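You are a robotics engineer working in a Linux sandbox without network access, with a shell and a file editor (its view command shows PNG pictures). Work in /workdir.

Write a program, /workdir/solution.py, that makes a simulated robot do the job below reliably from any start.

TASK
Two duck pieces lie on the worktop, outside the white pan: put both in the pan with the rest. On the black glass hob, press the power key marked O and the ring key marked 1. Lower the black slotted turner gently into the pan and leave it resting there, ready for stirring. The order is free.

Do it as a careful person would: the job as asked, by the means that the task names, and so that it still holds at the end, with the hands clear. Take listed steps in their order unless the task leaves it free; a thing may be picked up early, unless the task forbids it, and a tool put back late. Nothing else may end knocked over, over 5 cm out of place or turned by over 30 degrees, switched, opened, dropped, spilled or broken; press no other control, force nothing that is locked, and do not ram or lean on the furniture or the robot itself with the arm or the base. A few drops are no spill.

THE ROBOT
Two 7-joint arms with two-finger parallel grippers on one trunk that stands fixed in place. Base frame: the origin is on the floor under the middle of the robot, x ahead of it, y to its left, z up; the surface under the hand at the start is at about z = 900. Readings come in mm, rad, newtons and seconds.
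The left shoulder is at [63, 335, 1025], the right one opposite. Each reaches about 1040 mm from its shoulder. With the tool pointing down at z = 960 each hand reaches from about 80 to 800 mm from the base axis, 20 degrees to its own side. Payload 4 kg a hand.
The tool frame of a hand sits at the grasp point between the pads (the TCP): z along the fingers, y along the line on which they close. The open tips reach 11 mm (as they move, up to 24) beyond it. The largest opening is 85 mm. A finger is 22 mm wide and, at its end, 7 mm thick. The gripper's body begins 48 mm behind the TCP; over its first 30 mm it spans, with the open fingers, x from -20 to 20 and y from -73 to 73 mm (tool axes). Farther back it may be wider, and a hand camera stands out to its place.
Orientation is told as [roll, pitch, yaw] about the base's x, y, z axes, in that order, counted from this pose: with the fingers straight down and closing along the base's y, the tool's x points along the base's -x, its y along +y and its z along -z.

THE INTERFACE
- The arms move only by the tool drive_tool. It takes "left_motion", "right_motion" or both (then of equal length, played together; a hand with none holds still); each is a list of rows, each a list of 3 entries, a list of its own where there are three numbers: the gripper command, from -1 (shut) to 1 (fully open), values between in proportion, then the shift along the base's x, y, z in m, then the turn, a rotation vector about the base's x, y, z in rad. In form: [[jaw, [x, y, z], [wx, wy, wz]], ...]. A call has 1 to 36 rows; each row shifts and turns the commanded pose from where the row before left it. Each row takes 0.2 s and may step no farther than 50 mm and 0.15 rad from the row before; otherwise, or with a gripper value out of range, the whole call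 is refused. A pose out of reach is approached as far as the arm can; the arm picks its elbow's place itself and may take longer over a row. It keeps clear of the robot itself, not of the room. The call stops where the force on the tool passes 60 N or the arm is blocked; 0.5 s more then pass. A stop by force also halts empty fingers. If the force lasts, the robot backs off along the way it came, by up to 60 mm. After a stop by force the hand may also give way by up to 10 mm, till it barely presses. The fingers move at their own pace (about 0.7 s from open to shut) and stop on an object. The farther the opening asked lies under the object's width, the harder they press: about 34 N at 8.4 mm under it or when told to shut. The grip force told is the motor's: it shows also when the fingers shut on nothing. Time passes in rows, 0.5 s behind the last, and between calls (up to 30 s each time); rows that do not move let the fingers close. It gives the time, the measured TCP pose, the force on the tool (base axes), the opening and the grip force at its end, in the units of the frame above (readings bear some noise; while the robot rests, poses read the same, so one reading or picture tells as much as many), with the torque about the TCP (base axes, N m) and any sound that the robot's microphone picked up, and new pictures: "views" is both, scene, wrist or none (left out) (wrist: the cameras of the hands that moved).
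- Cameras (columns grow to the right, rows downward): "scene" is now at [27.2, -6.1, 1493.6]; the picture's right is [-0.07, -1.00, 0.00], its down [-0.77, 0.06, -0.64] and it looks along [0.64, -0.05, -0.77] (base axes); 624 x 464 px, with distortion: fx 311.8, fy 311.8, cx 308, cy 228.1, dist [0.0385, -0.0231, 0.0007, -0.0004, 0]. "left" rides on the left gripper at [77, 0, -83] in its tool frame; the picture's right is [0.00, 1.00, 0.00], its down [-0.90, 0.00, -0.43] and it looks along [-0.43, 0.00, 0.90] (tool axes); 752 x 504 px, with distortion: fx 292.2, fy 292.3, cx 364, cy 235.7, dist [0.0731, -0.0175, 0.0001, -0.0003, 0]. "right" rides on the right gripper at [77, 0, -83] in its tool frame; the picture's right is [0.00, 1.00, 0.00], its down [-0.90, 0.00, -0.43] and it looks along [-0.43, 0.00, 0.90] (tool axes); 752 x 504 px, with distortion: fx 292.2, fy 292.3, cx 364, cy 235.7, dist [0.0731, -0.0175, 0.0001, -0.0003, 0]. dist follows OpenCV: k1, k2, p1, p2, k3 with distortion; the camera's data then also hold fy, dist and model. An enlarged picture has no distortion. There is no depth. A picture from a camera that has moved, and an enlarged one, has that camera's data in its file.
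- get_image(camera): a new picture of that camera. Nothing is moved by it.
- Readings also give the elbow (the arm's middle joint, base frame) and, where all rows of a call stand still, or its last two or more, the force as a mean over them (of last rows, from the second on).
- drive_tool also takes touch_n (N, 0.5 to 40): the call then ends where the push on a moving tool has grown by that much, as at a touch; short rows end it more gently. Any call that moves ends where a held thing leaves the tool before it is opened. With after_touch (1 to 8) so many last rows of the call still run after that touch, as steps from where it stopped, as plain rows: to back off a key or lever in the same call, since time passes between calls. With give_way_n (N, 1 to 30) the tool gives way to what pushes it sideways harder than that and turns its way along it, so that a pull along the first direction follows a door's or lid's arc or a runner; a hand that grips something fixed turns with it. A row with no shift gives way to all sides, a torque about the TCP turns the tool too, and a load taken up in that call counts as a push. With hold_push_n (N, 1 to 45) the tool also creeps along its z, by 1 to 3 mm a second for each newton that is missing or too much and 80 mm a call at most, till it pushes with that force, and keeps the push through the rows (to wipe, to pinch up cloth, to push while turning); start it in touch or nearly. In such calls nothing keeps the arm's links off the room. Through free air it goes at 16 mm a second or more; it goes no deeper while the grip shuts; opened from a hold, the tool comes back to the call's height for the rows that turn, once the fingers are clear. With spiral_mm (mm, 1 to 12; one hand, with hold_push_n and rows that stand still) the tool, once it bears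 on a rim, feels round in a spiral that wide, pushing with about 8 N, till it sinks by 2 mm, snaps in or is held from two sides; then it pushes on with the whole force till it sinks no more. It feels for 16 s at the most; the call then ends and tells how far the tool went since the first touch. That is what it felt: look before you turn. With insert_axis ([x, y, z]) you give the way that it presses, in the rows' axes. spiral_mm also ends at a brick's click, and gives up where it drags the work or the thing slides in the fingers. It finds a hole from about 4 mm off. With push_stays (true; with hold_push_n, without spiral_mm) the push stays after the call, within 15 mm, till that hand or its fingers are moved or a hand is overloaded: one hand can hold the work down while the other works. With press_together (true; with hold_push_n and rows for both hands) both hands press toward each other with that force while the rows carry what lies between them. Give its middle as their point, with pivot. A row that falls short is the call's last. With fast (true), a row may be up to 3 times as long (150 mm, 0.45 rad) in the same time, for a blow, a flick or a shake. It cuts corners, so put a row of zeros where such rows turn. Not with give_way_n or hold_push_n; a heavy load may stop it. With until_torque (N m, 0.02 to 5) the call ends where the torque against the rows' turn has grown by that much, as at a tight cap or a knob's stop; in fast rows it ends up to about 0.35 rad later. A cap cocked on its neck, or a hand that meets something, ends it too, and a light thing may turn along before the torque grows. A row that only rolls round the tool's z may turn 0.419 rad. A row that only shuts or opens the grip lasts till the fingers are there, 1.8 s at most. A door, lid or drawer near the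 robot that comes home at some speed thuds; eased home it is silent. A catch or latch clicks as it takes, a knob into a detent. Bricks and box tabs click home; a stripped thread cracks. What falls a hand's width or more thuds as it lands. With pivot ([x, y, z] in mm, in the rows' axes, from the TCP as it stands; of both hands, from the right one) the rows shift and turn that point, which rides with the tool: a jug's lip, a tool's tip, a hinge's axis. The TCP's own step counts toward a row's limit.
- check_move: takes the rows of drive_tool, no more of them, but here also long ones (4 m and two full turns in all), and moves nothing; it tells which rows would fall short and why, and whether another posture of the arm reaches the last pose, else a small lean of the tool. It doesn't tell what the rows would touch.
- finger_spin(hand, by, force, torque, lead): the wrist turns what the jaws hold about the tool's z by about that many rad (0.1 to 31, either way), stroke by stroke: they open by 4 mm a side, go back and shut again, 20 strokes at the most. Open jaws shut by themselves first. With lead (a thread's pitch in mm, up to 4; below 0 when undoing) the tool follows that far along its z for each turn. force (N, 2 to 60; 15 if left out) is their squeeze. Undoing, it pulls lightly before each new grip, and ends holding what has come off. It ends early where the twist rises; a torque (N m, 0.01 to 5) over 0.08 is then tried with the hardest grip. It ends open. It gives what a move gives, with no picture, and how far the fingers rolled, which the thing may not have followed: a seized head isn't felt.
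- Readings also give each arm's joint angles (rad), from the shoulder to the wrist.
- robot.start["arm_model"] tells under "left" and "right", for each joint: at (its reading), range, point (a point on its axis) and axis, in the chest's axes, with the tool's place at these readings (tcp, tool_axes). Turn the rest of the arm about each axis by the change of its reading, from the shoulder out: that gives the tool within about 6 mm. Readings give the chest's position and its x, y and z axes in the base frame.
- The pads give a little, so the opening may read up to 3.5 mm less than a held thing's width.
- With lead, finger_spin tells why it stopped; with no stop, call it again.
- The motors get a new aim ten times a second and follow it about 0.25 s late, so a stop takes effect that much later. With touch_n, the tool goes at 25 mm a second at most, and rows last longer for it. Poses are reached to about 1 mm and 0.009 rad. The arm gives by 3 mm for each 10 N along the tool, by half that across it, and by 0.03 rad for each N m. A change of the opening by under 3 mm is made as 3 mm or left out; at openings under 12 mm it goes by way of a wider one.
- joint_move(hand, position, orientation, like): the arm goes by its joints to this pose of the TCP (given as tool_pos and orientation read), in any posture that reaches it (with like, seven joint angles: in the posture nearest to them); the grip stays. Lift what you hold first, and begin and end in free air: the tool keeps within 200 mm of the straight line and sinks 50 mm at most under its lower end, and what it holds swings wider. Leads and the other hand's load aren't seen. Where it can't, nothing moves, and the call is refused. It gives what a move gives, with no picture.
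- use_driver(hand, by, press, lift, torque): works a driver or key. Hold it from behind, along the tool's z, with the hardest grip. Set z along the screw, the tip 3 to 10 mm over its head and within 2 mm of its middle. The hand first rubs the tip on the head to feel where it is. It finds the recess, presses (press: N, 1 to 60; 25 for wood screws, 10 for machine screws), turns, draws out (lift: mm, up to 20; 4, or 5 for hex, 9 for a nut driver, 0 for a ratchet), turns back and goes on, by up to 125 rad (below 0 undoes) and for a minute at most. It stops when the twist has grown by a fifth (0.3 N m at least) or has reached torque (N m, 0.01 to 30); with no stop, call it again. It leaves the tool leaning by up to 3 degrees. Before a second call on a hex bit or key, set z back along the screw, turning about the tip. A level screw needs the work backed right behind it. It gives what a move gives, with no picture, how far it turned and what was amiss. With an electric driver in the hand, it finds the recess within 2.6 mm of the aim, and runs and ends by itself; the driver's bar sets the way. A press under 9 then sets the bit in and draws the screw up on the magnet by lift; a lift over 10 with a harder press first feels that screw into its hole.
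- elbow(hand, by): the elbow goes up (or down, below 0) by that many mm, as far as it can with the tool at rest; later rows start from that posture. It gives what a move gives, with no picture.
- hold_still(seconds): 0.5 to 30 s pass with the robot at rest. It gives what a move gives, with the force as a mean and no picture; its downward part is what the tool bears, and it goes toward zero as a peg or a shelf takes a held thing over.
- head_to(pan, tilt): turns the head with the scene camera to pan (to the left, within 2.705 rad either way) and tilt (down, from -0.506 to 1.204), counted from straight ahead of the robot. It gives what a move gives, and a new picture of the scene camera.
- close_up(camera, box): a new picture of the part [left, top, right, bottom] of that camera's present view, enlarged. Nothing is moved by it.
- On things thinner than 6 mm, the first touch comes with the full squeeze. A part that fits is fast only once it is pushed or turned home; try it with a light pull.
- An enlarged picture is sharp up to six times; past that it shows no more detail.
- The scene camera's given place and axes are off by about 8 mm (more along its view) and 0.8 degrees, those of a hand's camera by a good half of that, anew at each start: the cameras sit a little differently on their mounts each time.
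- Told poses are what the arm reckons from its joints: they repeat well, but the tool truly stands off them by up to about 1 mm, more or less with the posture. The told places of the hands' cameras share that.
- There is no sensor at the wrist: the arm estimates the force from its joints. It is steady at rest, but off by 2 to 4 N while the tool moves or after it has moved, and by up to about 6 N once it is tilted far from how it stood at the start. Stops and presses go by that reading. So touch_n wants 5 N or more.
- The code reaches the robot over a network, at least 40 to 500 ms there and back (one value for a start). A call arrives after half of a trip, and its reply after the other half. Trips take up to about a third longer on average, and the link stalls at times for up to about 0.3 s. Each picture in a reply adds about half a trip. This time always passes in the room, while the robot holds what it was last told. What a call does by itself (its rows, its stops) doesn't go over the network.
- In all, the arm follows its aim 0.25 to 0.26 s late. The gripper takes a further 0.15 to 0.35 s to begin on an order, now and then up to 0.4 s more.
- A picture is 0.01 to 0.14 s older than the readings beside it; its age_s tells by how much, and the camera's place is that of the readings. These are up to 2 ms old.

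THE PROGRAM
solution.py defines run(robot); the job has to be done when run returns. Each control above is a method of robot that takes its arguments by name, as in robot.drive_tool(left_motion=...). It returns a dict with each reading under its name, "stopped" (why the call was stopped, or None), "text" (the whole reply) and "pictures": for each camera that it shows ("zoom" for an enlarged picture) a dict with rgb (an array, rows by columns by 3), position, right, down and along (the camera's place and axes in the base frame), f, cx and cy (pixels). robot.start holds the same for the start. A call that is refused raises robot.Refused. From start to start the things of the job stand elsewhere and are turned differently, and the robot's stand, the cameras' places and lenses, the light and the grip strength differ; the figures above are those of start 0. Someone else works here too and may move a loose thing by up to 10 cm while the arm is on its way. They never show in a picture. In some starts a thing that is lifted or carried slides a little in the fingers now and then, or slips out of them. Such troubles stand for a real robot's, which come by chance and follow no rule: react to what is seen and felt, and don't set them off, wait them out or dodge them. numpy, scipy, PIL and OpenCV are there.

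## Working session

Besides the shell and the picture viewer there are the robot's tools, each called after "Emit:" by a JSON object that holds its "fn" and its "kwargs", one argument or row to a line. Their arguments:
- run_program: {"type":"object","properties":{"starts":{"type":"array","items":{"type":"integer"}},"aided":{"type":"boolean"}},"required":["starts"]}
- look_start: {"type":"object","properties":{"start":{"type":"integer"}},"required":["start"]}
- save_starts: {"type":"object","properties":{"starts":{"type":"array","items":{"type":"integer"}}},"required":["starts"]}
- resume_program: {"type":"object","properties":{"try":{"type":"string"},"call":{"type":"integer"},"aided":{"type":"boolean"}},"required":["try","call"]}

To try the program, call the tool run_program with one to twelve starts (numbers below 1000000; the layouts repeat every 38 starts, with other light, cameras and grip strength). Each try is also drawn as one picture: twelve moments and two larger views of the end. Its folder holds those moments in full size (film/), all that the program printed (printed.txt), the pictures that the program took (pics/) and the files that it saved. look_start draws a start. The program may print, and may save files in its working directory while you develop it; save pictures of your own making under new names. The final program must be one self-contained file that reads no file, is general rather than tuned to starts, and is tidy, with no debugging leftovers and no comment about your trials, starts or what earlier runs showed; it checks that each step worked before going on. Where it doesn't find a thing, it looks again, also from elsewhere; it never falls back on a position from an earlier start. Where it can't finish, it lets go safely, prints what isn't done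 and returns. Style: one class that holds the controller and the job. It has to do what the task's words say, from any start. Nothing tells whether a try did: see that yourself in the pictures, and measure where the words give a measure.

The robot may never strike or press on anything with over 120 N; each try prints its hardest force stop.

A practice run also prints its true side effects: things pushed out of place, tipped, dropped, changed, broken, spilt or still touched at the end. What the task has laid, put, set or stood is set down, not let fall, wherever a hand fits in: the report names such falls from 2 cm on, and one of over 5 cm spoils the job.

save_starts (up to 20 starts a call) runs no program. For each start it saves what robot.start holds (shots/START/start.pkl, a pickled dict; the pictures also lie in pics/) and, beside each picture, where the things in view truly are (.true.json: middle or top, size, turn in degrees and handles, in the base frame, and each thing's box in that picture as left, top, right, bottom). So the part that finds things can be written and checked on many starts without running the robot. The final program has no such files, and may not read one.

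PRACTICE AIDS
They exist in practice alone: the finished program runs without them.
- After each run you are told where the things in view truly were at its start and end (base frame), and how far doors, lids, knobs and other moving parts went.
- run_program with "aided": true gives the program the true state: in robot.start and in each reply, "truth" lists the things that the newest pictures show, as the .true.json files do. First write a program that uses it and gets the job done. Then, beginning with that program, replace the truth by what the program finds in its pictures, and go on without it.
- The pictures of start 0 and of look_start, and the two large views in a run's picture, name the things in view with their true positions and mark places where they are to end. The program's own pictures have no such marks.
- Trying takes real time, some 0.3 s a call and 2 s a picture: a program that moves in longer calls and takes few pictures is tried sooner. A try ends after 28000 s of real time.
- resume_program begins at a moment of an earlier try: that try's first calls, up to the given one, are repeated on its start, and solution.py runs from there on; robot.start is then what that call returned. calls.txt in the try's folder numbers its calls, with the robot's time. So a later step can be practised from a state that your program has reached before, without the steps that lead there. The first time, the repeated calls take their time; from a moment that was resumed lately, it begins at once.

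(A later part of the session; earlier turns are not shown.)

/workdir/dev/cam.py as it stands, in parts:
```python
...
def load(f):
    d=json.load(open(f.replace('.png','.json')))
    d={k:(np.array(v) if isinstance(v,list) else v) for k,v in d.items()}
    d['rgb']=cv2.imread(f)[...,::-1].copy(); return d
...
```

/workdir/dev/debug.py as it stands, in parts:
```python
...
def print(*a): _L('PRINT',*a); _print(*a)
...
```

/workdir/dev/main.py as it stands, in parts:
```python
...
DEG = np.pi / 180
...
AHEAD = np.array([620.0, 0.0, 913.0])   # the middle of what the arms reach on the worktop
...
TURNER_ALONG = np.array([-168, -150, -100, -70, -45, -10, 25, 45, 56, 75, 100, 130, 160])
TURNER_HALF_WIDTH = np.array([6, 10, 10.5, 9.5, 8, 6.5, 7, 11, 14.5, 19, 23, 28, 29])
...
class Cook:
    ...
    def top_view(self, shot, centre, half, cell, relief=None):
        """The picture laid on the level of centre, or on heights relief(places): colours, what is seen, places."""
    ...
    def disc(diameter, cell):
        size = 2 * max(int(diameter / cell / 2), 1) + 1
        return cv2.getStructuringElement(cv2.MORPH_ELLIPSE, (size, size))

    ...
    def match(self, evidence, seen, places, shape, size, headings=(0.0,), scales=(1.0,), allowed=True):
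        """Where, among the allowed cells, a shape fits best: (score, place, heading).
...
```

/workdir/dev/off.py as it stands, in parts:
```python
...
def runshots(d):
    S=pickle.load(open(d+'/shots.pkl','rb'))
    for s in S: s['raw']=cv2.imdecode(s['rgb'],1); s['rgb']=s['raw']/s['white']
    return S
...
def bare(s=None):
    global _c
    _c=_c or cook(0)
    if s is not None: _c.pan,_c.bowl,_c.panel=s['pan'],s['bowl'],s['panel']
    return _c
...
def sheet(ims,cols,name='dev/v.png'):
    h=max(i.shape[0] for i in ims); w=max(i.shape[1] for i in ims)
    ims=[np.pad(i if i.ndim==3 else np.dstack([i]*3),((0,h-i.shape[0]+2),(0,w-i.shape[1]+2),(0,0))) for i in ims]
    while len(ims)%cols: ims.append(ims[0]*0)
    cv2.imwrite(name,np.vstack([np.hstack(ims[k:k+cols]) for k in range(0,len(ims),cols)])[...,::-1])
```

```bash
cd /workdir; cat dev/debug.py; cat dev/off.py; cat dev/show.sh; cat dev/ed.py; ls runs | tail -12
```

```text
# ---- debug wrapper (development only)
import pickle as _pk, time as _tm, functools as _ft, traceback as _tb
_log=[]; _shots=[]; _T0=_tm.time()
def _L(*a): _log.append(' '.join(str(x) for x in a))
def _r(v):
    if isinstance(v,dict): return 'shot%s'%v.get('id','')
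    if isinstance(v,np.ndarray):
        if v.shape==(3,3):
            h,r,p=Rotation.from_matrix(v@CAMERA_AHEAD).as_euler('ZXY',degrees=True); return 'R(%.0f,%.0f,%.0f)'%(h,-p,r)
        return '['+','.join('%.0f'%x for x in v)+']' if v.ndim==1 and v.size<4 else '~'
    if isinstance(v,(list,tuple)): return '('+' '.join(_r(x) for x in v)+')'
    if isinstance(v,(float,np.floating)): return '%.2f'%v
    return str(v)
def _wrap(name):
    f=getattr(Cook,name)
    def g(self,*a,**k):
        t=_tm.process_time()
        r=f(self,*a,**k)
        _L('  ',name,_r([x for x in a if isinstance(x,(str,dict))]),'->',_r(r),'cpu%.1f'%(_tm.process_time()-t)); return r
    setattr(Cook,name,g)
for _n in ['find_pan','find_bowl','find_panel','find_turner','find_ducks','plan_duck_grip','plan_duck_spot','plan_turner_grip','plan_turner_rest','turner_rests_in_pan','map_pan']: _wrap(_n)
_hs=Cook.hob_state
def _hob(d):
    r=_hs(d); _L('   hob',[int(x.sum()) for x in d],[round(float(cv2.matchTemplate(np.pad(d[0],8),i,cv2.TM_CCORR_NORMED).max()),2) for i in d[1:]],r); return r
Cook.hob_state=staticmethod(_hob)
_pic=Cook.picture
def _picture(self,camera,*a):
    s=_pic(self,camera,*a); s['id']=len(_shots)
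    _shots.append(dict(s,rgb=cv2.imencode('.jpg',np.clip(s['rgb']*self.white[camera]+.5,0,255).astype(np.uint8),[1,97])[1],white=self.white[camera],camera=camera,truth=self.readings.get('truth'),pan=self.pan,bowl=self.bowl,panel=self.panel,caller=_tb.extract_stack()[-3].name+'/'+_tb.extract_stack()[-2].name))
    return s
Cook.picture=_picture
class _Rob:
    def __init__(s,r): s.r=r; s.start=r.start; s.Refused=r.Refused; s.n=0
    def __getattr__(s,name):
        f=getattr(s.r,name)
        def g(**k):
            if _tm.time()-_T0>5400: raise RuntimeError('real time guard')
            try: o=f(**k)
            except s.Refused as e: _L('REFUSED',name,str(e)[:300]); raise
            s.n+=1
            if o.get('time',0)>800: raise RuntimeError('sim time guard')
            if name=='joint_move':
                h=k['hand']; _L(s.n,'%.0fs'%o['time'],'rt%.0f'%(_tm.time()-_T0),h[0],'joint_move',o[h+'_tool_pos'],'q',np.round(o[h+'_joint angles'],1).tolist(),o['stopped'] or '')
            if name=='drive_tool':
                h='left' if 'left_motion' in k else 'right'
                who=[x.name for x in _tb.extract_stack()[:-1] if x.name not in ('drive','g')][-2:]
                _L(s.n,'%.0fs'%o['time'],'rt%.0f'%(_tm.time()-_T0),h[0],'/'.join(who),len(k[h+'_motion']),o[h+'_tool_pos'],'F',o[h+'_ft_force'],'w',o[h+'_grip_width'],'g',o[h+'_gripper_force'],'q',np.round(o[h+'_joint angles'],1).tolist(),(o['stopped'] or '')[:150],[l for l in o['text'].split('\n') if 'sound' in l or 'heard' in l] or '')
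            for t in o.get('truth',[]):
                if t['name']=='slotted turner' or (t['name']=='duck piece' and t['size'] in ([36,30,29],[31,39,25])):
                    key=t['name']+str(t['size']); v=(t['centre'],t['yaw'],t['tilt'],t['foot_top_z'])
                    if s.__dict__.get(key)!=v: s.__dict__[key]=v; _L('      TRUE',t['name'][:7],t['size'][0],*v)
            return o
        return g
_print=print
def print(*a): _L('PRINT',*a); _print(*a)
def run(robot):
    try: Cook(_Rob(robot)).run()
    except Exception: _L(_tb.format_exc()); raise
    finally:
        open('log.txt','w').write('\n'.join(_log)+'\n'); _pk.dump(_shots,open('shots.pkl','wb'))
import sys,json,pickle,time,numpy as np,cv2
sys.path.insert(0,'dev')
from main import *
class R: pass
def truth(s):
    th={}
    for c in ['scene','left','right']:
        for t in json.load(open(f'shots/{s%38}/pics/000_{c}.true.json'))['things']:
            if t['name']=='duck piece':
                if t['foot_top_z'][0]<903: th['duck%d'%t['size'][0]]=t
            else: th[t['name']]=t
    k=np.array(th['hob power key']['centre'])
    return dict(pan=np.array(th['shallow casserole pan']['centre']),panel=k-[0,130,0],bowl=k+[91,390,0],turner=np.array(th['slotted turner']['centre']),yaw=th['slotted turner']['yaw'],ducks=[np.array(th[k]['centre']) for k in th if k.startswith('duck')])
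def cook(s):
    r=R(); r.start=pickle.load(open(f'shots/{s}/start.pkl','rb')); return Cook(r)
def shot(c,cam):
    p=c.robot.start['pictures'][cam]; p=dict(p,rgb=p['rgb']/c.white[cam])
    if cam!='scene': p['gripper']=(*c.pose(cam),85.)
    return p
import glob,re
def runshots(d):
    S=pickle.load(open(d+'/shots.pkl','rb'))
    for s in S: s['raw']=cv2.imdecode(s['rgb'],1); s['rgb']=s['raw']/s['white']
    return S
_c=None
def bare(s=None):
    global _c
    _c=_c or cook(0)
    if s is not None: _c.pan,_c.bowl,_c.panel=s['pan'],s['bowl'],s['panel']
    return _c
def up(v):  # top view -> upright image
    return np.clip(v[::-1,::-1],0,255).astype(np.uint8).copy()
def sheet(ims,cols,name='dev/v.png'):
    h=max(i.shape[0] for i in ims); w=max(i.shape[1] for i in ims)
    ims=[np.pad(i if i.ndim==3 else np.dstack([i]*3),((0,h-i.shape[0]+2),(0,w-i.shape[1]+2),(0,0))) for i in ims]
    while len(ims)%cols: ims.append(ims[0]*0)
    cv2.imwrite(name,np.vstack([np.hstack(ims[k:k+cols]) for k in range(0,len(ims),cols)])[...,::-1])
#!/bin/bash
cut -c1-${2:-200} runs/$1/log.txt | grep -v "park/move\|rise/move" | sed 's/ q \[[^]]*\]//; s/stopped in row [0-9]* ([a-z ]*)://; s/the force on the tool changed.*/TOUCH/; s/ cpu[0-9.]*//'
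class Ed:
    def __init__(s,f='dev/main.py'): s.f=f; s.s=open(f).read()
    def rep(s,a,b,n=1):
        assert s.s.count(a)==n,(s.s.count(a),a); s.s=s.s.replace(a,b)
    def between(s,a,b,new):
        i=s.s.index(a); j=s.s.index(b,i); s.s=s.s[:i]+new+s.s[j:]
    def save(s): open(s.f,'w').write(s.s)
014_start34
015_start29
016_start3
016_start42
016_start45
016_start50
016_start57
016_start66
016_start67
016_start68
016_start72
016_start74
```

```bash
cd /workdir; dev/show.sh 016_start68 190 | grep -v "TRUE duck" | sed -n 1,140p
```

```text
1 6s rt5 l joint_move [449.8, 560.1, 1159.9] 
      TRUE slotted 336.0 [627.0, 189.0, 916.0] -177.0 0 [900.0, 932.0]
2 12s rt10 r joint_move [449.7, -559.8, 1160.0] 
   find_pan (shot0) -> (0.36 [830,-138,963] 0.00)
   find_panel (shot0) -> (0.70 [570,-156,906] 0.00)
   find_bowl (shot0) -> (0.49 [653,363,1000] 0.00)
5 17s rt16 l look_down/move 9 [608.1, 361.1, 1130.3] F [-0.8, -0.8, -1.2] w 85.1 g 0.0  
   find_bowl (shot1) -> (0.45 [664,348,1000] 0.00)
7 20s rt19 l joint_move [450.0, 560.2, 1160.2] 
8 24s rt23 r look_down/move 16 [796.9, -147.4, 1087.3] F [-1.0, -1.2, 0.4] w 85.1 g 0.1  
   find_pan (shot2) -> (0.49 [838,-158,963] 0.00)
   map_pan () -> 0
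11 30s rt29 r joint_move [449.9, -560.2, 1160.1] 
   find_ducks (shot3) -> (([362,-169,914] ~) ([355,-250,914] ~))
13 33s rt32 r look_down/move 13 [339.6, -179.8, 1059.9] F [1.0, -1.0, 0.6] w 85.1 g 0.0  
   find_ducks (shot4) -> (([366,-180,914] ~) ([365,-267,914] ~))
   plan_duck_grip (right shot4) -> ([366,-180,924] R(91,-0,0) 22.99)
15 36s rt35 r pick_duck/move 11 [365.8, -179.3, 1010.1] F [-0.6, -0.8, 0.8] w 53.3 g 0.1  
   find_ducks (shot5) -> (([366,-179,914] ~) ([363,-260,914] ~))
17 38s rt38 r reach_down/move 5 [366.3, -179.3, 959.8] F [0.6, -0.1, 0.4] w 53.3 g 0.0  
18 43s rt42 r reach_down/lower 22 [365.9, -179.0, 924.2] F [0.6, -0.1, 0.3] w 53.3 g 0.1  
19 44s rt44 r close_lightly/set_opening 1 [365.9, -178.9, 924.2] F [0.7, -0.1, 0.3] w 32.0 g 0.1  
20 46s rt45 r close_lightly/set_opening 2 [365.9, -178.9, 924.2] F [0.7, -0.1, 0.3] w 30.1 g 0.0  
21 47s rt46 r close_lightly/set_opening 2 [365.9, -178.9, 924.2] F [0.6, 0.0, 0.4] w 29.2 g 0.1  
22 49s rt48 r close_lightly/set_opening 2 [365.9, -178.9, 924.2] F [0.7, -0.1, 0.3] w 27.2 g 0.0  
23 51s rt50 r close_lightly/set_opening 2 [365.9, -178.9, 924.2] F [0.6, -0.1, 0.3] w 25.9 g 0.0  
24 52s rt51 r close_lightly/set_opening 2 [365.9, -179.0, 924.2] F [0.5, 0.0, 0.4] w 24.5 g 0.1  
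25 54s rt53 r close_lightly/set_opening 2 [365.9, -179.0, 924.2] F [0.6, -0.1, 0.4] w 22.9 g 0.0  
26 55s rt55 r close_lightly/set_opening 2 [366.0, -178.9, 924.2] F [0.6, -0.1, 0.4] w 21.2 g 0.8  
27 57s rt57 r close_lightly/set_opening 2 [365.9, -179.0, 924.2] F [0.5, -0.2, 0.4] w 20.9 g 3.3  
28 59s rt59 r close_lightly/set_opening 2 [365.9, -179.0, 924.3] F [0.4, -0.1, 0.4] w 20.3 g 7.4  
30 64s rt67 r look_down/move 14 [804.1, -165.9, 1087.5] F [-2.4, -0.2, 0.2] w 20.0 g 7.1  
   find_pan (shot6) -> (0.50 [838,-158,963] 0.00)
   plan_duck_spot (right) -> ([808,-184,938] R(-2,25,0))
32 67s rt72 r place_duck/move 6 [807.8, -183.4, 1009.9] F [0.1, 0.3, -0.7] w 20.0 g 7.3  
33 68s rt75 r place_duck/move 5 [807.7, -184.6, 973.4] F [-0.7, -1.1, 1.1] w 20.0 g 7.8  
34 73s rt228 r place_duck/lower 23 [809.6, -183.9, 944.1] F [0.7, 0.2, 5.9] w 20.0 g 7.1  
35 75s rt279 r release/set_opening 1 [809.5, -183.9, 943.9] F [-1.3, 0.4, 1.7] w 30.4 g 0.0  
38 80s rt337 r look_down/move 5 [802.5, -164.6, 1088.2] F [-0.4, -0.4, 0.0] w 85.1 g 0.2  
   find_pan (shot7) -> (0.45 [838,-159,963] 0.00)
   map_pan () -> 1357
41 86s rt349 r joint_move [450.2, -560.3, 1160.6] 
   find_ducks (shot8) -> (([355,-250,914] ~))
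43 88s rt354 r look_down/move 11 [329.6, -255.7, 1058.8] F [0.5, -0.9, 2.2] w 85.1 g 0.2  
   find_ducks (shot9) -> (([363,-272,914] ~))
   plan_duck_grip (right shot9) -> ([363,-272,924] R(91,-0,0) 26.21)
45 92s rt359 r pick_duck/move 13 [363.4, -271.7, 1009.5] F [0.5, 0.5, 1.3] w 56.3 g 0.1  
   find_ducks (shot10) -> (([363,-271,914] ~))
47 94s rt363 r reach_down/move 5 [363.1, -271.1, 959.4] F [0.8, -1.2, 0.7] w 56.3 g 0.0  
48 99s rt368 r reach_down/lower 22 [363.6, -270.9, 924.2] F [-0.2, 1.3, 2.4] w 56.3 g 0.0  
49 100s rt370 r close_lightly/set_opening 1 [363.7, -270.9, 924.3] F [-0.2, 1.2, 2.5] w 35.3 g 0.0  
50 102s rt372 r close_lightly/set_opening 2 [363.7, -270.9, 924.3] F [-0.2, 1.2, 2.4] w 33.1 g 0.1  
51 103s rt373 r close_lightly/set_opening 2 [363.7, -270.9, 924.3] F [-0.2, 1.2, 2.4] w 32.4 g 0.2  
52 105s rt375 r close_lightly/set_opening 2 [363.7, -270.9, 924.4] F [-0.1, 1.1, 2.6] w 31.7 g 2.4  
53 107s rt378 r close_lightly/set_opening 2 [363.6, -270.9, 924.4] F [-0.1, 1.1, 2.5] w 31.1 g 6.0  
55 112s rt387 r look_down/move 14 [802.8, -166.9, 1088.0] F [-2.3, -1.1, -0.2] w 31.1 g 6.1  
   find_pan (shot11) -> (0.48 [838,-159,963] 0.00)
   plan_duck_spot (right) -> ([803,-189,938] R(-2,20,0))
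57 114s rt396 r place_duck/move 6 [803.1, -189.5, 1009.7] F [-0.8, -0.2, -0.3] w 31.1 g 5.6  
58 116s rt400 r place_duck/move 5 [802.5, -187.5, 973.9] F [-0.5, -0.4, 1.1] w 31.1 g 5.8  
59 121s rt451 r place_duck/lower 23 [803.0, -187.8, 945.1] F [-0.1, 0.4, 2.6] w 31.1 g 5.9  the force on the tool chang
60 123s rt472 r place_duck/lower 5 [803.1, -188.3, 944.7] F [-0.7, 0.7, 2.1] w 31.1 g 6.0  TOUCH
61 124s rt505 r release/set_opening 1 [803.1, -188.4, 944.8] F [-0.3, 0.3, 1.2] w 41.6 g 0.0  
63 128s rt556 r look_down/move 5 [803.0, -165.8, 1088.2] F [-2.5, -0.1, -1.4] w 85.1 g 0.1  
   find_pan (shot12) -> (0.46 [838,-159,963] 0.00)
   map_pan () -> 891
66 134s rt567 r joint_move [449.7, -560.1, 1160.2] 
   find_ducks (shot13) -> ()
   find_turner (shot14) -> (0.86 [617,201,913] 3.21)
   plan_turner_grip () -> (left ([632,178,925] R(4,45,0)) 84.00 False)
69 138s rt575 l look_down/move 12 [617.2, 200.5, 1124.8] F [0.3, 0.9, 1.0] w 85.1 g 0.1  
   find_turner (shot15) -> (0.81 [623,189,913] 3.21)
   find_turner (shot15) -> (0.84 [627,189,915] 3.19)
   find_turner (shot15) -> (0.82 [628,189,915] 3.19)
   plan_turner_grip () -> (left ([755,171,927] R(3,15,0)) 84.00 False)
71 141s rt580 l pick_turner/move 7 [755.3, 170.9, 1039.4] F [-1.0, -2.9, -0.8] w 85.1 g 0.0  
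   find_turner (shot16) -> (0.56 [634,189,913] 3.21)
   find_turner (shot16) -> (0.57 [638,191,915] 3.19)
   find_turner (shot16) -> (0.56 [632,190,914] 3.19)
73 144s rt586 l pick_turner/move 3 [759.0, 172.5, 1025.4] F [-0.1, -0.7, 0.8] w 85.1 g 0.0  
74 146s rt588 l reach_down/move 6 [758.6, 172.4, 961.5] F [0.6, -1.1, -0.1] w 85.1 g 0.0  
75 151s rt592 l reach_down/lower 22 [759.0, 172.7, 928.8] F [-1.6, -1.5, 1.7] w 85.1 g 0.1  
76 152s rt594 l reach_down/lower 2 [758.7, 172.7, 926.7] F [-2.6, -0.7, 1.8] w 85.1 g 0.0  
77 153s rt596 l pick_turner/set_opening 1 [758.7, 172.7, 927.2] F [-3.2, -0.8, 3.1] w 24.8 g 24.4  
      TRUE slotted 336.0 [628.0, 168.0, 916.0] -178.0 3 [898.0, 934.0]
78 156s rt600 l lift_turner/move 10 [758.4, 173.2, 1039.5] F [-1.9, -0.9, -0.5] w 24.8 g 25.1  
      TRUE slotted 336.0 [628.0, 169.0, 1028.0] -178.0 3 [1011.0, 1046.0]
79 161s rt606 l set_down/move 20 [347.6, 20.6, 1039.2] F [-1.9, 0.7, -3.0] w 24.5 g 24.7  
      TRUE slotted 336.0 [414.0, 133.0, 1028.0] 59.0 6 [1007.0, 1050.0]
80 163s rt609 l set_down/move 8 [347.6, 21.1, 950.9] F [-0.8, 0.3, -0.8] w 23.9 g 24.5  
      TRUE slotted 336.0 [415.0, 134.0, 939.0] 59.0 11 [916.0, 962.0]
81 167s rt614 l set_down/lower 16 [348.2, 21.5, 929.9] F [-1.1, -0.3, 0.5] w 23.9 g 24.4  TOUCH
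      TRUE slotted 336.0 [415.0, 134.0, 918.0] 59.0 11 [895.0, 941.0]
82 168s rt615 l set_down/lower 3 [348.1, 21.5, 929.9] F [-1.2, 0.1, 0.8] w 23.9 g 24.3  TOUCH
83 169s rt617 l release/set_opening 1 [348.2, 21.4, 929.9] F [-1.1, -0.3, 0.4] w 44.5 g 0.0  
      TRUE slotted 336.0 [418.0, 132.0, 916.0] 58.0 0 [900.0, 932.0]
86 178s rt627 l joint_move [450.0, 559.9, 1159.3] 
   find_turner (shot17) -> (0.80 [410,144,913] 1.05)
   plan_turner_grip () -> (right ([383,97,927] R(60,35,0)) 48.00 True)
88 184s rt636 r look_down/move 20 [409.6, 143.6, 1125.6] F [0.9, -0.3, -0.9] w 85.1 g 0.1  
   find_turner (shot18) -> (0.84 [422,141,913] 1.05)
   find_turner (shot18) -> (0.88 [420,135,915] 1.03)
   find_turner (shot18) -> (0.86 [419,134,915] 1.03)
   plan_turner_grip () -> (right ([391,87,927] R(59,35,0)) 48.00 True)
90 187s rt641 r pick_turner/move 5 [391.1, 86.3, 1040.8] F [-0.4, -0.1, -0.2] w 85.1 g 0.0  
   find_turner (shot19) -> (0.80 [425,143,913] 1.05)
   find_turner (shot19) -> (0.85 [417,129,915] 1.03)
   find_turner (shot19) -> (0.84 [417,129,915] 1.03)
92 190s rt646 r pick_turner/move 3 [388.5, 82.8, 1024.5] F [-0.3, 0.3, -0.3] w 48.1 g 0.1  
93 192s rt648 r reach_down/move 6 [389.6, 82.4, 961.6] F [-0.1, -0.2, -1.8] w 48.1 g 0.0  
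      TRUE slotted 336.0 [406.0, 60.0, 916.0] 59.0 0 [900.0, 932.0]
94 196s rt653 r reach_down/lower 22 [389.8, 82.0, 939.4] F [-0.6, 0.1, -0.2] w 48.4 g 0.2  the force on the tool change
95 197s rt655 r reach_down/lower 8 [389.4, 82.0, 939.3] F [-0.6, 0.4, -0.3] w 48.4 g 0.2  TOUCH
PRINT Turner: a finger met something on the way down
98 205s rt664 r joint_move [449.7, -560.1, 1159.9] 
   find_turner (shot20) -> (0.81 [401,75,913] 1.05)
   plan_turner_grip () -> (right ([374,28,927] R(60,35,0)) 48.00 True)
100 211s rt674 r look_down/move 18 [400.7, 75.0, 1124.4] F [0.9, -0.3, -0.4] w 85.1 g 0.0  
   find_turner (shot21) -> (0.86 [410,66,913] 1.05)
   find_turner (shot21) -> (0.88 [408,62,915] 1.03)
   find_turner (shot21) -> (0.86 [407,60,915] 1.03)
   plan_turner_grip () -> (right ([379,13,927] R(59,35,0)) 48.00 True)
102 215s rt680 r pick_turner/move 5 [378.4, 14.9, 1039.9] F [0.3, -0.4, -1.6] w 85.1 g 0.1  
   find_turner (shot22) -> (0.81 [410,66,913] 1.05)
   find_turner (shot22) -> (0.86 [406,58,916] 1.03)
   find_turner (shot22) -> (0.84 [406,56,915] 1.03)
104 217s rt685 r pick_turner/move 3 [378.3, 9.0, 1024.8] F [0.9, 0.7, -0.8] w 48.1 g 0.1  
105 219s rt688 r reach_down/move 6 [377.7, 10.7, 961.7] F [0.3, -0.9, -0.2] w 48.1 g 0.1  
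106 224s rt694 r reach_down/lower 22 [378.3, 10.8, 926.9] F [0.7, -0.4, -0.6] w 48.1 g 0.1  
107 225s rt695 r reach_down/lower 1 [378.2, 10.9, 927.1] F [0.6, -0.3, -0.7] w 48.1 g 0.1  
108 226s rt696 r pick_turner/set_opening 1 [378.2, 10.9, 927.2] F [0.5, -0.4, -0.5] w 20.0 g 24.7  
      TRUE slotted 336.0 [408.0, 59.0, 916.0] 59.0 0 [900.0, 932.0]
109 229s rt700 r lift_turner/move 10 [378.1, 10.5, 1039.8] F [0.1, 0.5, -4.0] w 20.0 g 24.7  
      TRUE slotted 336.0 [407.0, 59.0, 1027.0] 59.0 4 [1005.0, 1049.0]
110 232s rt706 r look_down/move 13 [759.4, -177.3, 1086.6] F [-1.2, 0.9, -2.9] w 19.6 g 25.1  
      TRUE slotted 336.0 [814.0, -165.0, 1073.0] 13.0 9 [1048.0, 1098.0]
      TRUE slotted 336.0 [814.0, -164.0, 1073.0] 13.0 9 [1048.0, 1098.0]
   find_pan (shot23) -> (0.44 [836,-159,963] 0.00)
   plan_turner_rest (right) -> ([-147,-33,0] 0.22 0.16)
112 234s rt713 r lay_turner_in_pan/move 4 [735.6, -181.7, 1047.8] F [-0.4, -0.6, 0.1] w 19.6 g 24.5  
```

```bash
cd /workdir; dev/show.sh 016_start68 170 | grep -v "TRUE duck" | sed -n 141,215p
```

```text
      TRUE slotted 336.0 [786.0, -170.0, 1022.0] 13.0 17 [960.0, 1084.0]
113 237s rt719 r lay_turner_in_pan/move 6 [735.8, -181.1, 1017.7] F [-0.2, -0.2, -0.2] w 19.6 g 24.7  
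      TRUE slotted 336.0 [786.0, -169.0, 992.0] 13.0 17 [930.0, 1054.0]
114 243s rt887 r lay_turner_in_pan/lower 36 [735.9, -181.5, 978.6] F [-0.4, 1.0, 2.3] w 19.6 g 25.0 
      TRUE slotted 336.0 [787.0, -170.0, 956.0] 13.0 15 [902.0, 1010.0]
115 244s rt894 r lay_turner_in_pan/lower 13 [736.2, -181.5, 978.6] F [-1.0, 0.9, 2.5] w 19.6 g 24.0  
116 246s rt929 r release/set_opening 1 [736.2, -181.5, 978.6] F [-0.7, 1.0, 1.9] w 37.3 g 0.0  
      TRUE slotted 336.0 [787.0, -168.0, 955.0] 13.0 12 [904.0, 1005.0]
117 248s rt968 r lay_turner_in_pan/move 7 [720.9, -184.3, 1038.4] F [-1.9, -0.7, -2.2] w 37.3 g 0.2  
118 249s rt973 r look_down/move 5 [777.6, -172.1, 1096.8] F [-1.6, 0.0, 0.1] w 85.1 g 0.1  
   find_turner (shot24) -> (0.40 [786,-169,948] 0.26)
   turner_rests_in_pan () -> False
121 256s rt987 r joint_move [450.6, -560.2, 1160.7] 
   find_turner (shot25) -> (0.47 [554,-231,913] 4.82)
   plan_turner_grip () -> (right ([548,-177,927] R(-84,35,0)) 48.00 True)
123 261s rt996 r look_down/move 11 [553.1, -230.9, 1123.9] F [-0.4, -1.1, -0.6] w 85.1 g 0.0  
   find_turner (shot26) -> (0.46 [569,-171,913] 1.54)
   find_turner (shot26) -> (0.43 [565,-179,916] 1.57)
   find_turner (shot26) -> (0.42 [566,-182,915] 1.55)
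   plan_turner_grip () -> (right ([565,-236,927] R(89,35,0)) 48.00 True)
125 266s rt1005 r pick_turner/move 13 [565.0, -235.9, 1040.5] F [1.7, 0.1, -1.9] w 85.1 g 0.1  
   find_turner (shot27) -> (0.43 [566,-172,913] 1.54)
   find_turner (shot27) -> (0.44 [562,-184,916] 1.57)
   find_turner (shot27) -> (0.42 [564,-187,915] 1.55)
127 268s rt1012 r pick_turner/move 3 [562.8, -240.9, 1024.6] F [2.8, 0.3, -1.5] w 48.1 g 0.2  
128 270s rt1017 r reach_down/move 6 [563.3, -241.2, 961.2] F [0.7, -0.6, 0.2] w 48.1 g 0.0  
129 275s rt1031 r reach_down/lower 22 [563.2, -241.4, 929.0] F [1.1, 1.5, 0.0] w 48.4 g 0.6  
130 276s rt1035 r reach_down/lower 2 [563.2, -241.4, 928.8] F [0.0, 1.3, 3.2] w 48.1 g 0.2  
131 277s rt1040 r pick_turner/set_opening 1 [565.1, -243.0, 931.1] F [3.3, -1.4, 6.0] w 0.0 g 20.0  ['heard: click']
PRINT Turner: the fingers shut at 0 mm
132 280s rt1046 r release/set_opening 1 [565.1, -243.1, 931.4] F [1.6, 0.5, -0.3] w 18.0 g 0.2  
136 289s rt1064 r joint_move [449.8, -560.2, 1159.8] 
   find_turner (shot28) -> (0.47 [554,-231,913] 4.82)
   plan_turner_grip () -> (right ([548,-177,927] R(-84,35,0)) 48.00 True)
138 294s rt1073 r look_down/move 11 [553.9, -231.5, 1125.1] F [-0.7, -0.4, -0.4] w 85.1 g 0.0  
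   find_turner (shot29) -> (0.46 [569,-171,913] 1.54)
   find_turner (shot29) -> (0.43 [565,-179,916] 1.57)
   find_turner (shot29) -> (0.42 [566,-182,915] 1.55)
   plan_turner_grip () -> (right ([565,-236,927] R(89,35,0)) 48.00 True)
140 299s rt1084 r pick_turner/move 13 [565.8, -234.1, 1040.2] F [3.1, -0.7, -1.5] w 85.1 g 0.0  
   find_turner (shot30) -> (0.44 [566,-172,913] 1.54)
   find_turner (shot30) -> (0.45 [562,-184,916] 1.57)
   find_turner (shot30) -> (0.43 [564,-187,915] 1.55)
142 302s rt1091 r pick_turner/move 3 [562.4, -241.6, 1024.7] F [2.3, 0.6, -0.3] w 48.4 g 0.0  
143 304s rt1096 r reach_down/move 6 [562.4, -240.6, 961.5] F [2.8, 0.1, -0.2] w 48.4 g 0.1  
144 309s rt1110 r reach_down/lower 22 [562.6, -240.6, 928.6] F [3.5, 0.3, -1.6] w 48.4 g 0.0  
145 310s rt1113 r reach_down/lower 2 [562.8, -240.8, 928.4] F [2.5, 0.1, 2.0] w 48.4 g 0.1  
146 312s rt1119 r pick_turner/set_opening 1 [562.2, -241.6, 930.9] F [-0.4, -1.6, 6.2] w 0.0 g 17.8  ['heard: click']
PRINT Turner: the fingers shut at 0 mm
147 314s rt1124 r release/set_opening 1 [561.8, -240.6, 931.2] F [0.7, 1.5, -1.2] w 17.6 g 0.1  
151 323s rt1142 r joint_move [449.8, -559.9, 1159.6] 
   find_turner (shot31) -> (0.47 [554,-231,913] 4.82)
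   plan_turner_grip () -> (right ([548,-177,927] R(-84,35,0)) 48.00 True)
153 327s rt1149 r look_down/move 11 [554.1, -230.6, 1124.7] F [-0.6, -1.5, -0.6] w 84.8 g 0.1  
   find_turner (shot32) -> (0.46 [569,-171,913] 1.54)
   find_turner (shot32) -> (0.44 [565,-179,916] 1.57)
   find_turner (shot32) -> (0.43 [566,-182,915] 1.55)
   plan_turner_grip () -> (right ([565,-236,927] R(89,35,0)) 48.00 True)
155 332s rt1158 r pick_turner/move 13 [564.7, -236.1, 1040.2] F [1.0, 0.7, 0.4] w 84.8 g 0.0  
   find_turner (shot33) -> (0.44 [566,-172,913] 1.54)
   find_turner (shot33) -> (0.42 [562,-184,916] 1.57)
   find_turner (shot33) -> (0.42 [564,-187,915] 1.55)
157 335s rt1167 r pick_turner/move 3 [563.2, -240.9, 1025.0] F [2.6, 0.3, -1.6] w 48.1 g 0.0  
158 336s rt1172 r reach_down/move 6 [562.3, -241.1, 961.2] F [2.0, -1.6, -1.2] w 48.1 g 0.2  
159 342s rt1186 r reach_down/lower 22 [561.7, -240.8, 928.8] F [1.9, -0.3, -0.9] w 48.1 g 0.0  
160 342s rt1189 r reach_down/lower 2 [561.7, -240.9, 928.6] F [1.1, -0.3, 1.8] w 48.1 g 0.3  
161 348s rt1200 r pick_turner/set_opening 1 [562.6, -241.9, 931.1] F [0.7, -1.8, 7.6] w 0.0 g 13.0  ['heard: click']
PRINT Turner: the fingers shut at 0 mm
162 350s rt1205 r release/set_opening 1 [562.0, -240.4, 931.3] F [-0.6, -0.5, -1.0] w 17.6 g 0.0  
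166 360s rt1223 r joint_move [449.8, -559.8, 1160.2] 
   find_turner (shot34) -> (0.47 [554,-231,913] 4.82)
   plan_turner_grip () -> (right ([548,-177,927] R(-84,35,0)) 48.00 True)
168 365s rt1231 r look_down/move 11 [553.8, -231.2, 1125.3] F [-0.7, -0.3, 0.0] w 85.1 g 0.0  
   find_turner (shot35) -> (0.46 [569,-171,913] 1.54)
   find_turner (shot35) -> (0.44 [565,-179,916] 1.57)
```

```bash
cd /workdir; for s in 57; do dev/show.sh 016_start$s 170 | grep -v "TRUE duck" | grep -A40 "plan_turner_rest" | head -60; done; grep -h -B1 "turner_rests_in_pan" runs/01[3-6]*/log.txt | grep find_turner | cut -c1-80
```

```text
   plan_turner_rest (right) -> ([-144,-45,0] 0.30 0.16)
82 166s rt588 r lay_turner_in_pan/move 4 [685.2, -141.5, 1047.4] F [-0.1, -0.5, -1.2] w 20.5 g 40.6  
      TRUE slotted 336.0 [739.0, -124.0, 1023.0] 18.0 13 [970.0, 1077.0]
83 168s rt594 r lay_turner_in_pan/move 6 [685.7, -141.2, 1016.3] F [-0.3, 0.0, -1.4] w 20.5 g 40.9  
      TRUE slotted 336.0 [740.0, -123.0, 992.0] 18.0 13 [939.0, 1046.0]
84 175s rt724 r lay_turner_in_pan/lower 36 [685.9, -141.3, 977.2] F [0.9, -0.4, -0.3] w 20.5 g 40.9 
      TRUE slotted 336.0 [740.0, -124.0, 955.0] 18.0 12 [905.0, 1004.0]
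85 177s rt793 r lay_turner_in_pan/lower 12 [685.9, -141.3, 977.2] F [0.8, -0.5, -1.0] w 20.5 g 40.6  
86 178s rt818 r release/set_opening 1 [685.9, -141.3, 977.1] F [1.8, -0.6, -1.7] w 38.7 g 0.0  
87 180s rt826 r lay_turner_in_pan/move 7 [670.8, -145.1, 1036.6] F [-0.6, 0.0, -1.6] w 38.7 g 0.1  
88 182s rt831 r look_down/move 5 [725.9, -128.7, 1098.4] F [-0.6, -1.4, -1.1] w 85.1 g 0.0  
   find_turner (shot18) -> (0.38 [738,-127,948] 0.31)
   turner_rests_in_pan () -> False
91 189s rt852 r joint_move [449.9, -560.5, 1160.0] 
   find_turner (shot19) -> (0.43 [509,-201,913] 4.82)
   find_turner (shot20) -> (0.45 [512,-201,913] 4.82)
   find_turner (shot21) -> (0.43 [509,-198,913] 4.82)
97 200s rt879 l look_down/move 13 [620.5, 199.4, 1199.4] F [-0.7, 2.9, 0.3] w 85.1 g 0.0  
99 202s rt885 l joint_move [449.0, 560.2, 1159.9] 
   find_turner (shot22) -> (0.45 [782,39,913] 3.21)
100 208s rt894 r look_down/move 12 [619.3, -201.1, 1199.9] F [0.2, 0.5, -0.3] w 85.1 g 0.1  
102 211s rt902 r joint_move [450.9, -559.8, 1159.1] 
   find_turner (shot23) -> (0.44 [968,-165,913] 4.19)
103 217s rt915 r look_down/move 15 [725.8, -130.1, 1098.6] F [0.6, -0.9, 0.2] w 85.1 g 0.0  
   find_turner (shot24) -> (0.38 [738,-127,948] 0.31)
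   turner_rests_in_pan () -> False
105 222s rt931 r read_hob/move 9 [471.4, -121.0, 1039.8] F [0.4, -1.5, -1.4] w 85.1 g 0.0  
   find_panel (shot25) -> (0.50 [518,-123,906] 0.00)
   hob [0, 0, 0] [0.0, 0.0] (False, False)
108 225s rt941 r press/move 6 [469.6, 7.9, 990.7] F [-1.1, -1.2, 0.6] w 0.0 g 32.9  
109 228s rt944 r press/move 7 [514.2, 7.2, 946.1] F [0.0, -1.2, -1.1] w 0.0 g 32.7  
110 231s rt951 r switch_on_ring/press 14 [513.8, 7.0, 930.8] F [0.2, -1.4, 3.5] w 0.0 g 31.3  ['heard: click']
111 232s rt953 r press/move 4 [514.7, 7.6, 944.1] F [-0.3, -1.2, -2.2] w 0.0 g 32.9  
112 234s rt956 r press/move 5 [469.6, 6.6, 991.0] F [0.1, 0.4, -1.0] w 0.0 g 32.7  
114 237s rt962 r read_hob/move 6 [462.6, -123.3, 1039.6] F [0.0, 1.8, -0.9] w 85.1 g 0.1  
   find_panel (shot27) -> (0.49 [518,-121,906] 0.00)
   hob [318, 322, 323] [0.99, 0.99] (True, np.False_)
117 240s rt969 r press/move 4 [469.3, -141.3, 990.7] F [1.4, -1.4, -0.7] w 0.0 g 33.0  
118 243s rt974 r press/move 7 [514.7, -140.8, 945.4] F [-0.6, -1.3, -1.9] w 0.0 g 32.9  
119 246s rt985 r switch_on_ring/press 14 [514.3, -141.0, 930.7] F [-0.6, -2.3, 4.5] w 0.0 g 30.7  ['heard: click']
120 247s rt990 r press/move 4 [514.7, -140.7, 944.3] F [1.4, -0.8, -1.7] w 0.0 g 33.0  
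   find_turner (shot18) -> (0.47 [740,-171,948] 0.26) cpu1.6
   find_turner (shot25) -> (0.49 [736,-180,948] 0.26) cpu1.5
   find_turner (shot21) -> (0.57 [734,-208,948] 0.16) cpu1.6
   find_turner (shot18) -> (0.57 [726,-207,948] 0.16) cpu1.6
   find_turner (shot18) -> (0.38 [738,-127,948] 0.31) cpu1.7
   find_turner (shot24) -> (0.38 [738,-127,948] 0.31) cpu1.5
   find_turner (shot21) -> (0.55 [728,-211,948] 0.16) cpu1.5
   find_turner (shot18) -> (0.50 [736,-162,948] 0.26) cpu1.4
   find_turner (shot24) -> (0.40 [786,-169,948] 0.26) cpu1.5
   find_turner (shot18) -> (0.50 [742,-168,948] 0.26) cpu1.6
   find_turner (shot21) -> (0.45 [736,-206,948] 0.16) cpu1.6
```

```bash
cd /workdir; cat > dev/t13.py <<'E'
from off import *
ims=[]
for d,i in (('016_start57',18),('016_start68',24),('016_start68',25),('016_start68',26)):
    S=runshots('runs/'+d); ims.append(S[i]['raw'])
sheet(ims,2)
E
python3 dev/t13.py; grep -h "find_turner" runs/01[0-6]*/log.txt | awk '{print $4}' | tr -d '(' | sort | uniq -c | awk '{printf "%s:%s ",$2,$1}'
```

```text
0.34:1 0.35:1 0.37:1 0.38:2 0.40:2 0.41:5 0.42:14 0.43:16 0.44:13 0.45:7 0.46:7 0.47:13 0.48:2 0.49:1 0.50:2 0.52:1 0.55:1 0.56:3 0.57:3 0.59:2 0.60:1 0.61:1 0.62:2 0.63:3 0.64:2 0.65:6 0.66:3 0.67:6 0.68:2 0.69:3 0.70:5 0.71:3 0.72:4 0.73:4 0.74:6 0.75:6 0.76:7 0.77:7 0.78:9 0.79:11 0.80:15 0.81:13 0.82:13 0.83:9 0.84:10 0.85:11 0.86:13 0.87:4 0.88:3 0.89:1 
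```

View /workdir/dev/v.png

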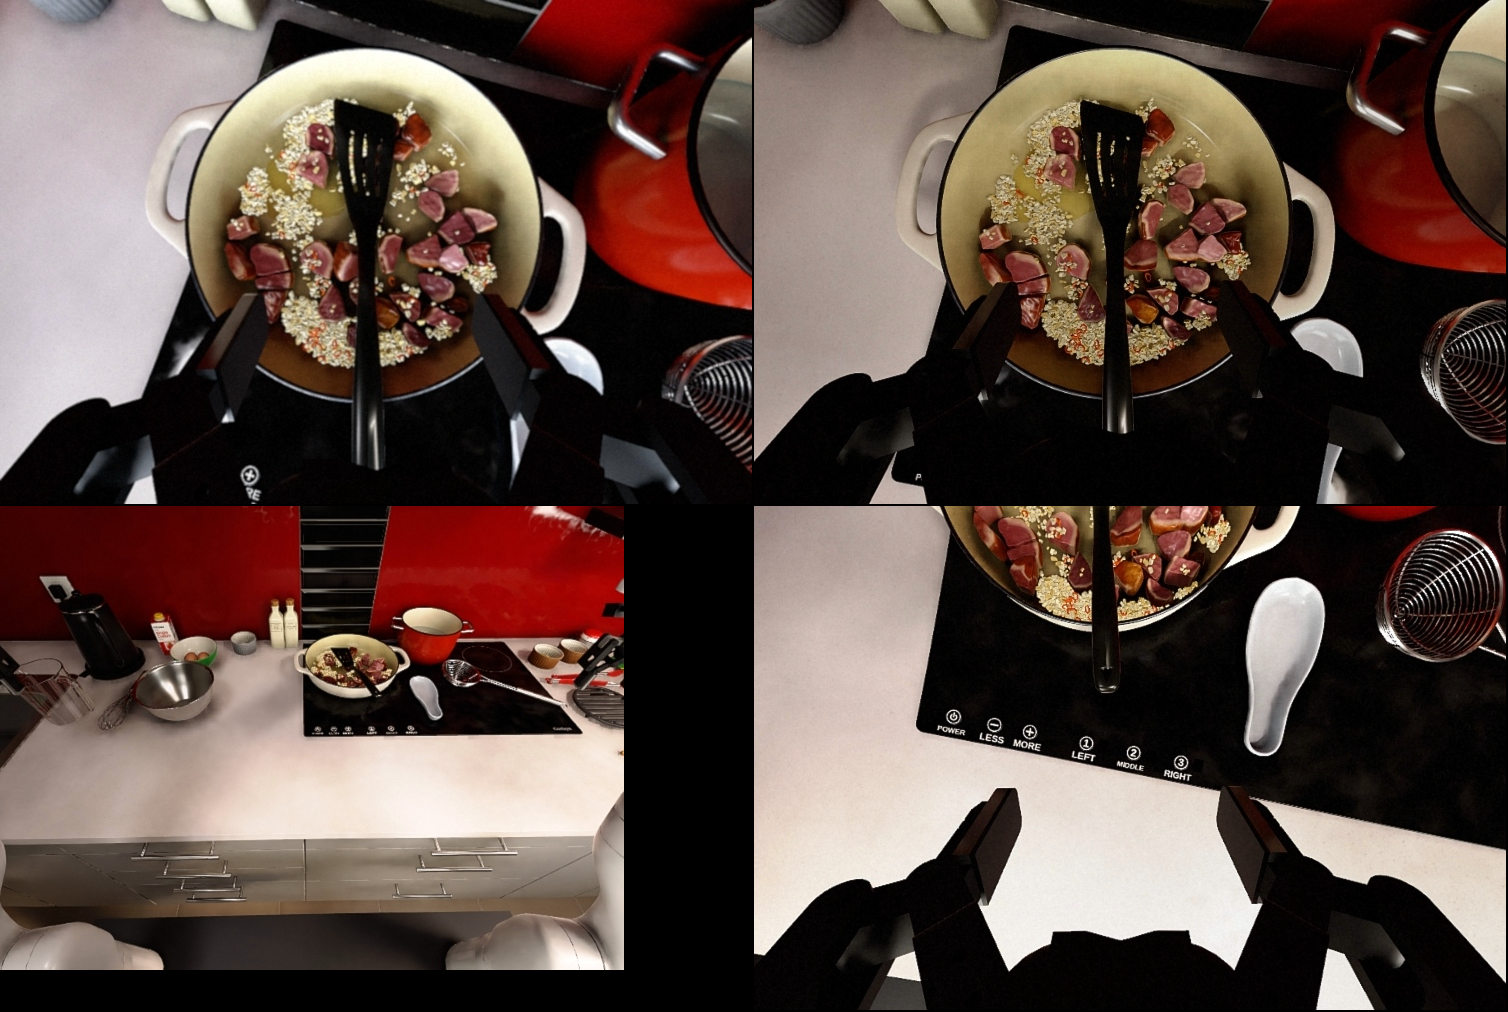

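```bash
cd /workdir; cat > dev/t14.py <<'E'
from off import *
from multiprocessing import Pool
def variant(c,shot,near,within,cell,headings,op,excl=None):
    view, seen, places = c.top_view(shot, near, (within + 185, within + 185), cell)
    allowed = np.linalg.norm((places - near)[..., :2], axis=2) < within
    if excl is not None: allowed&=np.linalg.norm((places-excl)[...,:2],axis=2)>200
    grey = view.max(axis=2) * seen
    g2=cv2.morphologyEx(grey, cv2.MORPH_OPEN, c.disc(op, cell)) if op else grey
    ground = cv2.morphologyEx(g2, cv2.MORPH_CLOSE, c.disc(90, cell))
    dark = np.clip((0.75 - (grey + 12) / (ground + 12)) / 0.4, 0, 1)
    def outline(along, across):
        width = np.interp(along, TURNER_ALONG, TURNER_HALF_WIDTH)
        out = np.maximum(np.abs(across) - width, np.abs(along + 3) - 163)
        return (out < 0) / (width + 10), (out > cell / 2) & (out < 12 + cell)
    return c.match(dark, seen, places, outline, 185, headings, allowed=allowed)
jobs=[]
for d in sorted(glob.glob('runs/01[1-6]_start*')):
    try: S=pickle.load(open(d+'/shots.pkl','rb'))
    except Exception: continue
    n=0
    for s in S:
        if 'locate_turner' in s['caller'] and n<3:
            t=[t for t in (s['truth'] or []) if t['name']=='slotted turner']
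            if t: jobs.append((d,s,np.array(t[0]['centre']))); n+=1
def work(j):
    d,s,t=j; s['rgb']=cv2.imdecode(s['rgb'],1)/s['white']; c=bare(s); out=f"{d[5:]:12s} {s['id']:2d} {s['camera']:5s} z{t[2]:.0f}"
    for op in (0,22):
        a=variant(c,s,AHEAD,400,3,np.arange(0,360,4)*DEG,op); b=variant(c,s,AHEAD,400,3,np.arange(0,360,4)*DEG,op,t)
        out+=f" | {a[0]:.2f} d{np.linalg.norm((a[1]-t)[:2]):4.0f} false {b[0]:.2f} {b[1][:2].round()}"
    return out
if __name__=='__main__':
    cv2.setNumThreads(1)
    with Pool(4) as p:
        for o in p.imap(work,jobs): print(o)
E
nproc; time python3 dev/t14.py
```

```text
2
012_start10  14 scene z916 | 0.75 d  25 false 0.41 [ 548. -186.] | 0.75 d  25 false 0.40 [635.  33.]
012_start10  17 scene z916 | 0.86 d   2 false 0.43 [692.  33.] | 0.86 d   2 false 0.40 [635.  33.]
012_start29  20 scene z916 | 0.80 d  10 false 0.44 [ 503. -246.] | 0.80 d  10 false 0.40 [881. 237.]
012_start3   14 scene z916 | 0.74 d  23 false 0.45 [ 518. -261.] | 0.75 d  23 false 0.40 [ 521. -264.]
012_start3   17 scene z916 | 0.79 d   9 false 0.45 [ 518. -258.] | 0.79 d   9 false 0.39 [ 521. -264.]
012_start3   20 scene z920 | 0.47 d  22 false 0.44 [ 518. -258.] | 0.43 d 248 false 0.43 [ 521. -264.]
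012_start30  14 scene z916 | 0.86 d  17 false 0.44 [ 575. -252.] | 0.86 d  17 false 0.39 [686. -12.]
012_start30  17 scene z916 | 0.81 d  16 false 0.45 [ 575. -252.] | 0.82 d  16 false 0.40 [686. -12.]
012_start34  14 scene z916 | 0.75 d  19 false 0.48 [ 509. -249.] | 0.75 d  19 false 0.42 [602.  -9.]
012_start34  17 scene z916 | 0.79 d  17 false 0.47 [ 509. -249.] | 0.79 d  17 false 0.42 [602.  -9.]
012_start7   14 scene z916 | 0.83 d  19 false 0.46 [ 515. -309.] | 0.83 d  19 false 0.44 [830. -66.]
012_start7   17 scene z916 | 0.81 d   9 false 0.46 [ 515. -306.] | 0.81 d   9 false 0.45 [830. -66.]
016_start3   14 scene z916 | 0.74 d  23 false 0.44 [ 518. -261.] | 0.74 d  23 false 0.40 [ 518. -261.]
016_start42  15 scene z916 | 0.75 d  15 false 0.44 [ 494. -243.] | 0.75 d  15 false 0.43 [ 500. -252.]
016_start42  18 scene z916 | 0.77 d  18 false 0.44 [ 494. -243.] | 0.77 d  18 false 0.42 [ 500. -252.]
016_start42  21 scene z916 | 0.86 d   9 false 0.44 [ 494. -243.] | 0.86 d   9 false 0.42 [ 500. -252.]
016_start45  14 scene z916 | 0.89 d   5 false 0.47 [ 518. -303.] | 0.89 d   5 false 0.41 [803. -54.]
016_start45  17 scene z916 | 0.80 d   4 false 0.46 [ 518. -303.] | 0.80 d   4 false 0.40 [614. -60.]
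016_start50  14 scene z916 | 0.83 d   9 false 0.45 [662. -69.] | 0.83 d   9 false 0.43 [833. -63.]
016_start57  14 scene z916 | 0.86 d   7 false 0.43 [ 509. -201.] | 0.87 d   7 false 0.38 [ 716. -246.]
016_start57  19 scene z955 | 0.43 d 243 false 0.43 [ 509. -201.] | 0.55 d  50 false 0.40 [596.  36.]
016_start57  20 scene z955 | 0.45 d 242 false 0.45 [ 512. -204.] | 0.55 d  57 false 0.42 [602.  36.]
016_start66  17 scene z916 | 0.76 d  14 false 0.44 [ 503. -306.] | 0.76 d  14 false 0.45 [ 509. -312.]
016_start67  14 scene z916 | 0.82 d  13 false 0.47 [ 509. -258.] | 0.83 d  13 false 0.42 [884. 225.]
016_start68  14 scene z916 | 0.86 d  16 false 0.47 [ 554. -234.] | 0.87 d  16 false 0.39 [695.   0.]
016_start68  17 scene z916 | 0.79 d  14 false 0.47 [ 554. -231.] | 0.80 d  14 false 0.42 [653.   0.]
016_start68  20 scene z916 | 0.81 d  16 false 0.47 [ 554. -231.] | 0.81 d  16 false 0.41 [653.   0.]
016_start72  14 scene z916 | 0.83 d  31 false 0.47 [ 485. -255.] | 0.84 d  31 false 0.40 [ 488. -258.]
016_start74  14 scene z916 | 0.74 d  12 false 0.45 [ 515. -294.] | 0.73 d  12 false 0.41 [ 521. -300.]
016_start74  17 scene z916 | 0.80 d   9 false 0.45 [ 515. -297.] | 0.80 d   9 false 0.44 [815. -57.]
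real	1m15.528s
user	2m28.454s
sys	0m0.509s
```

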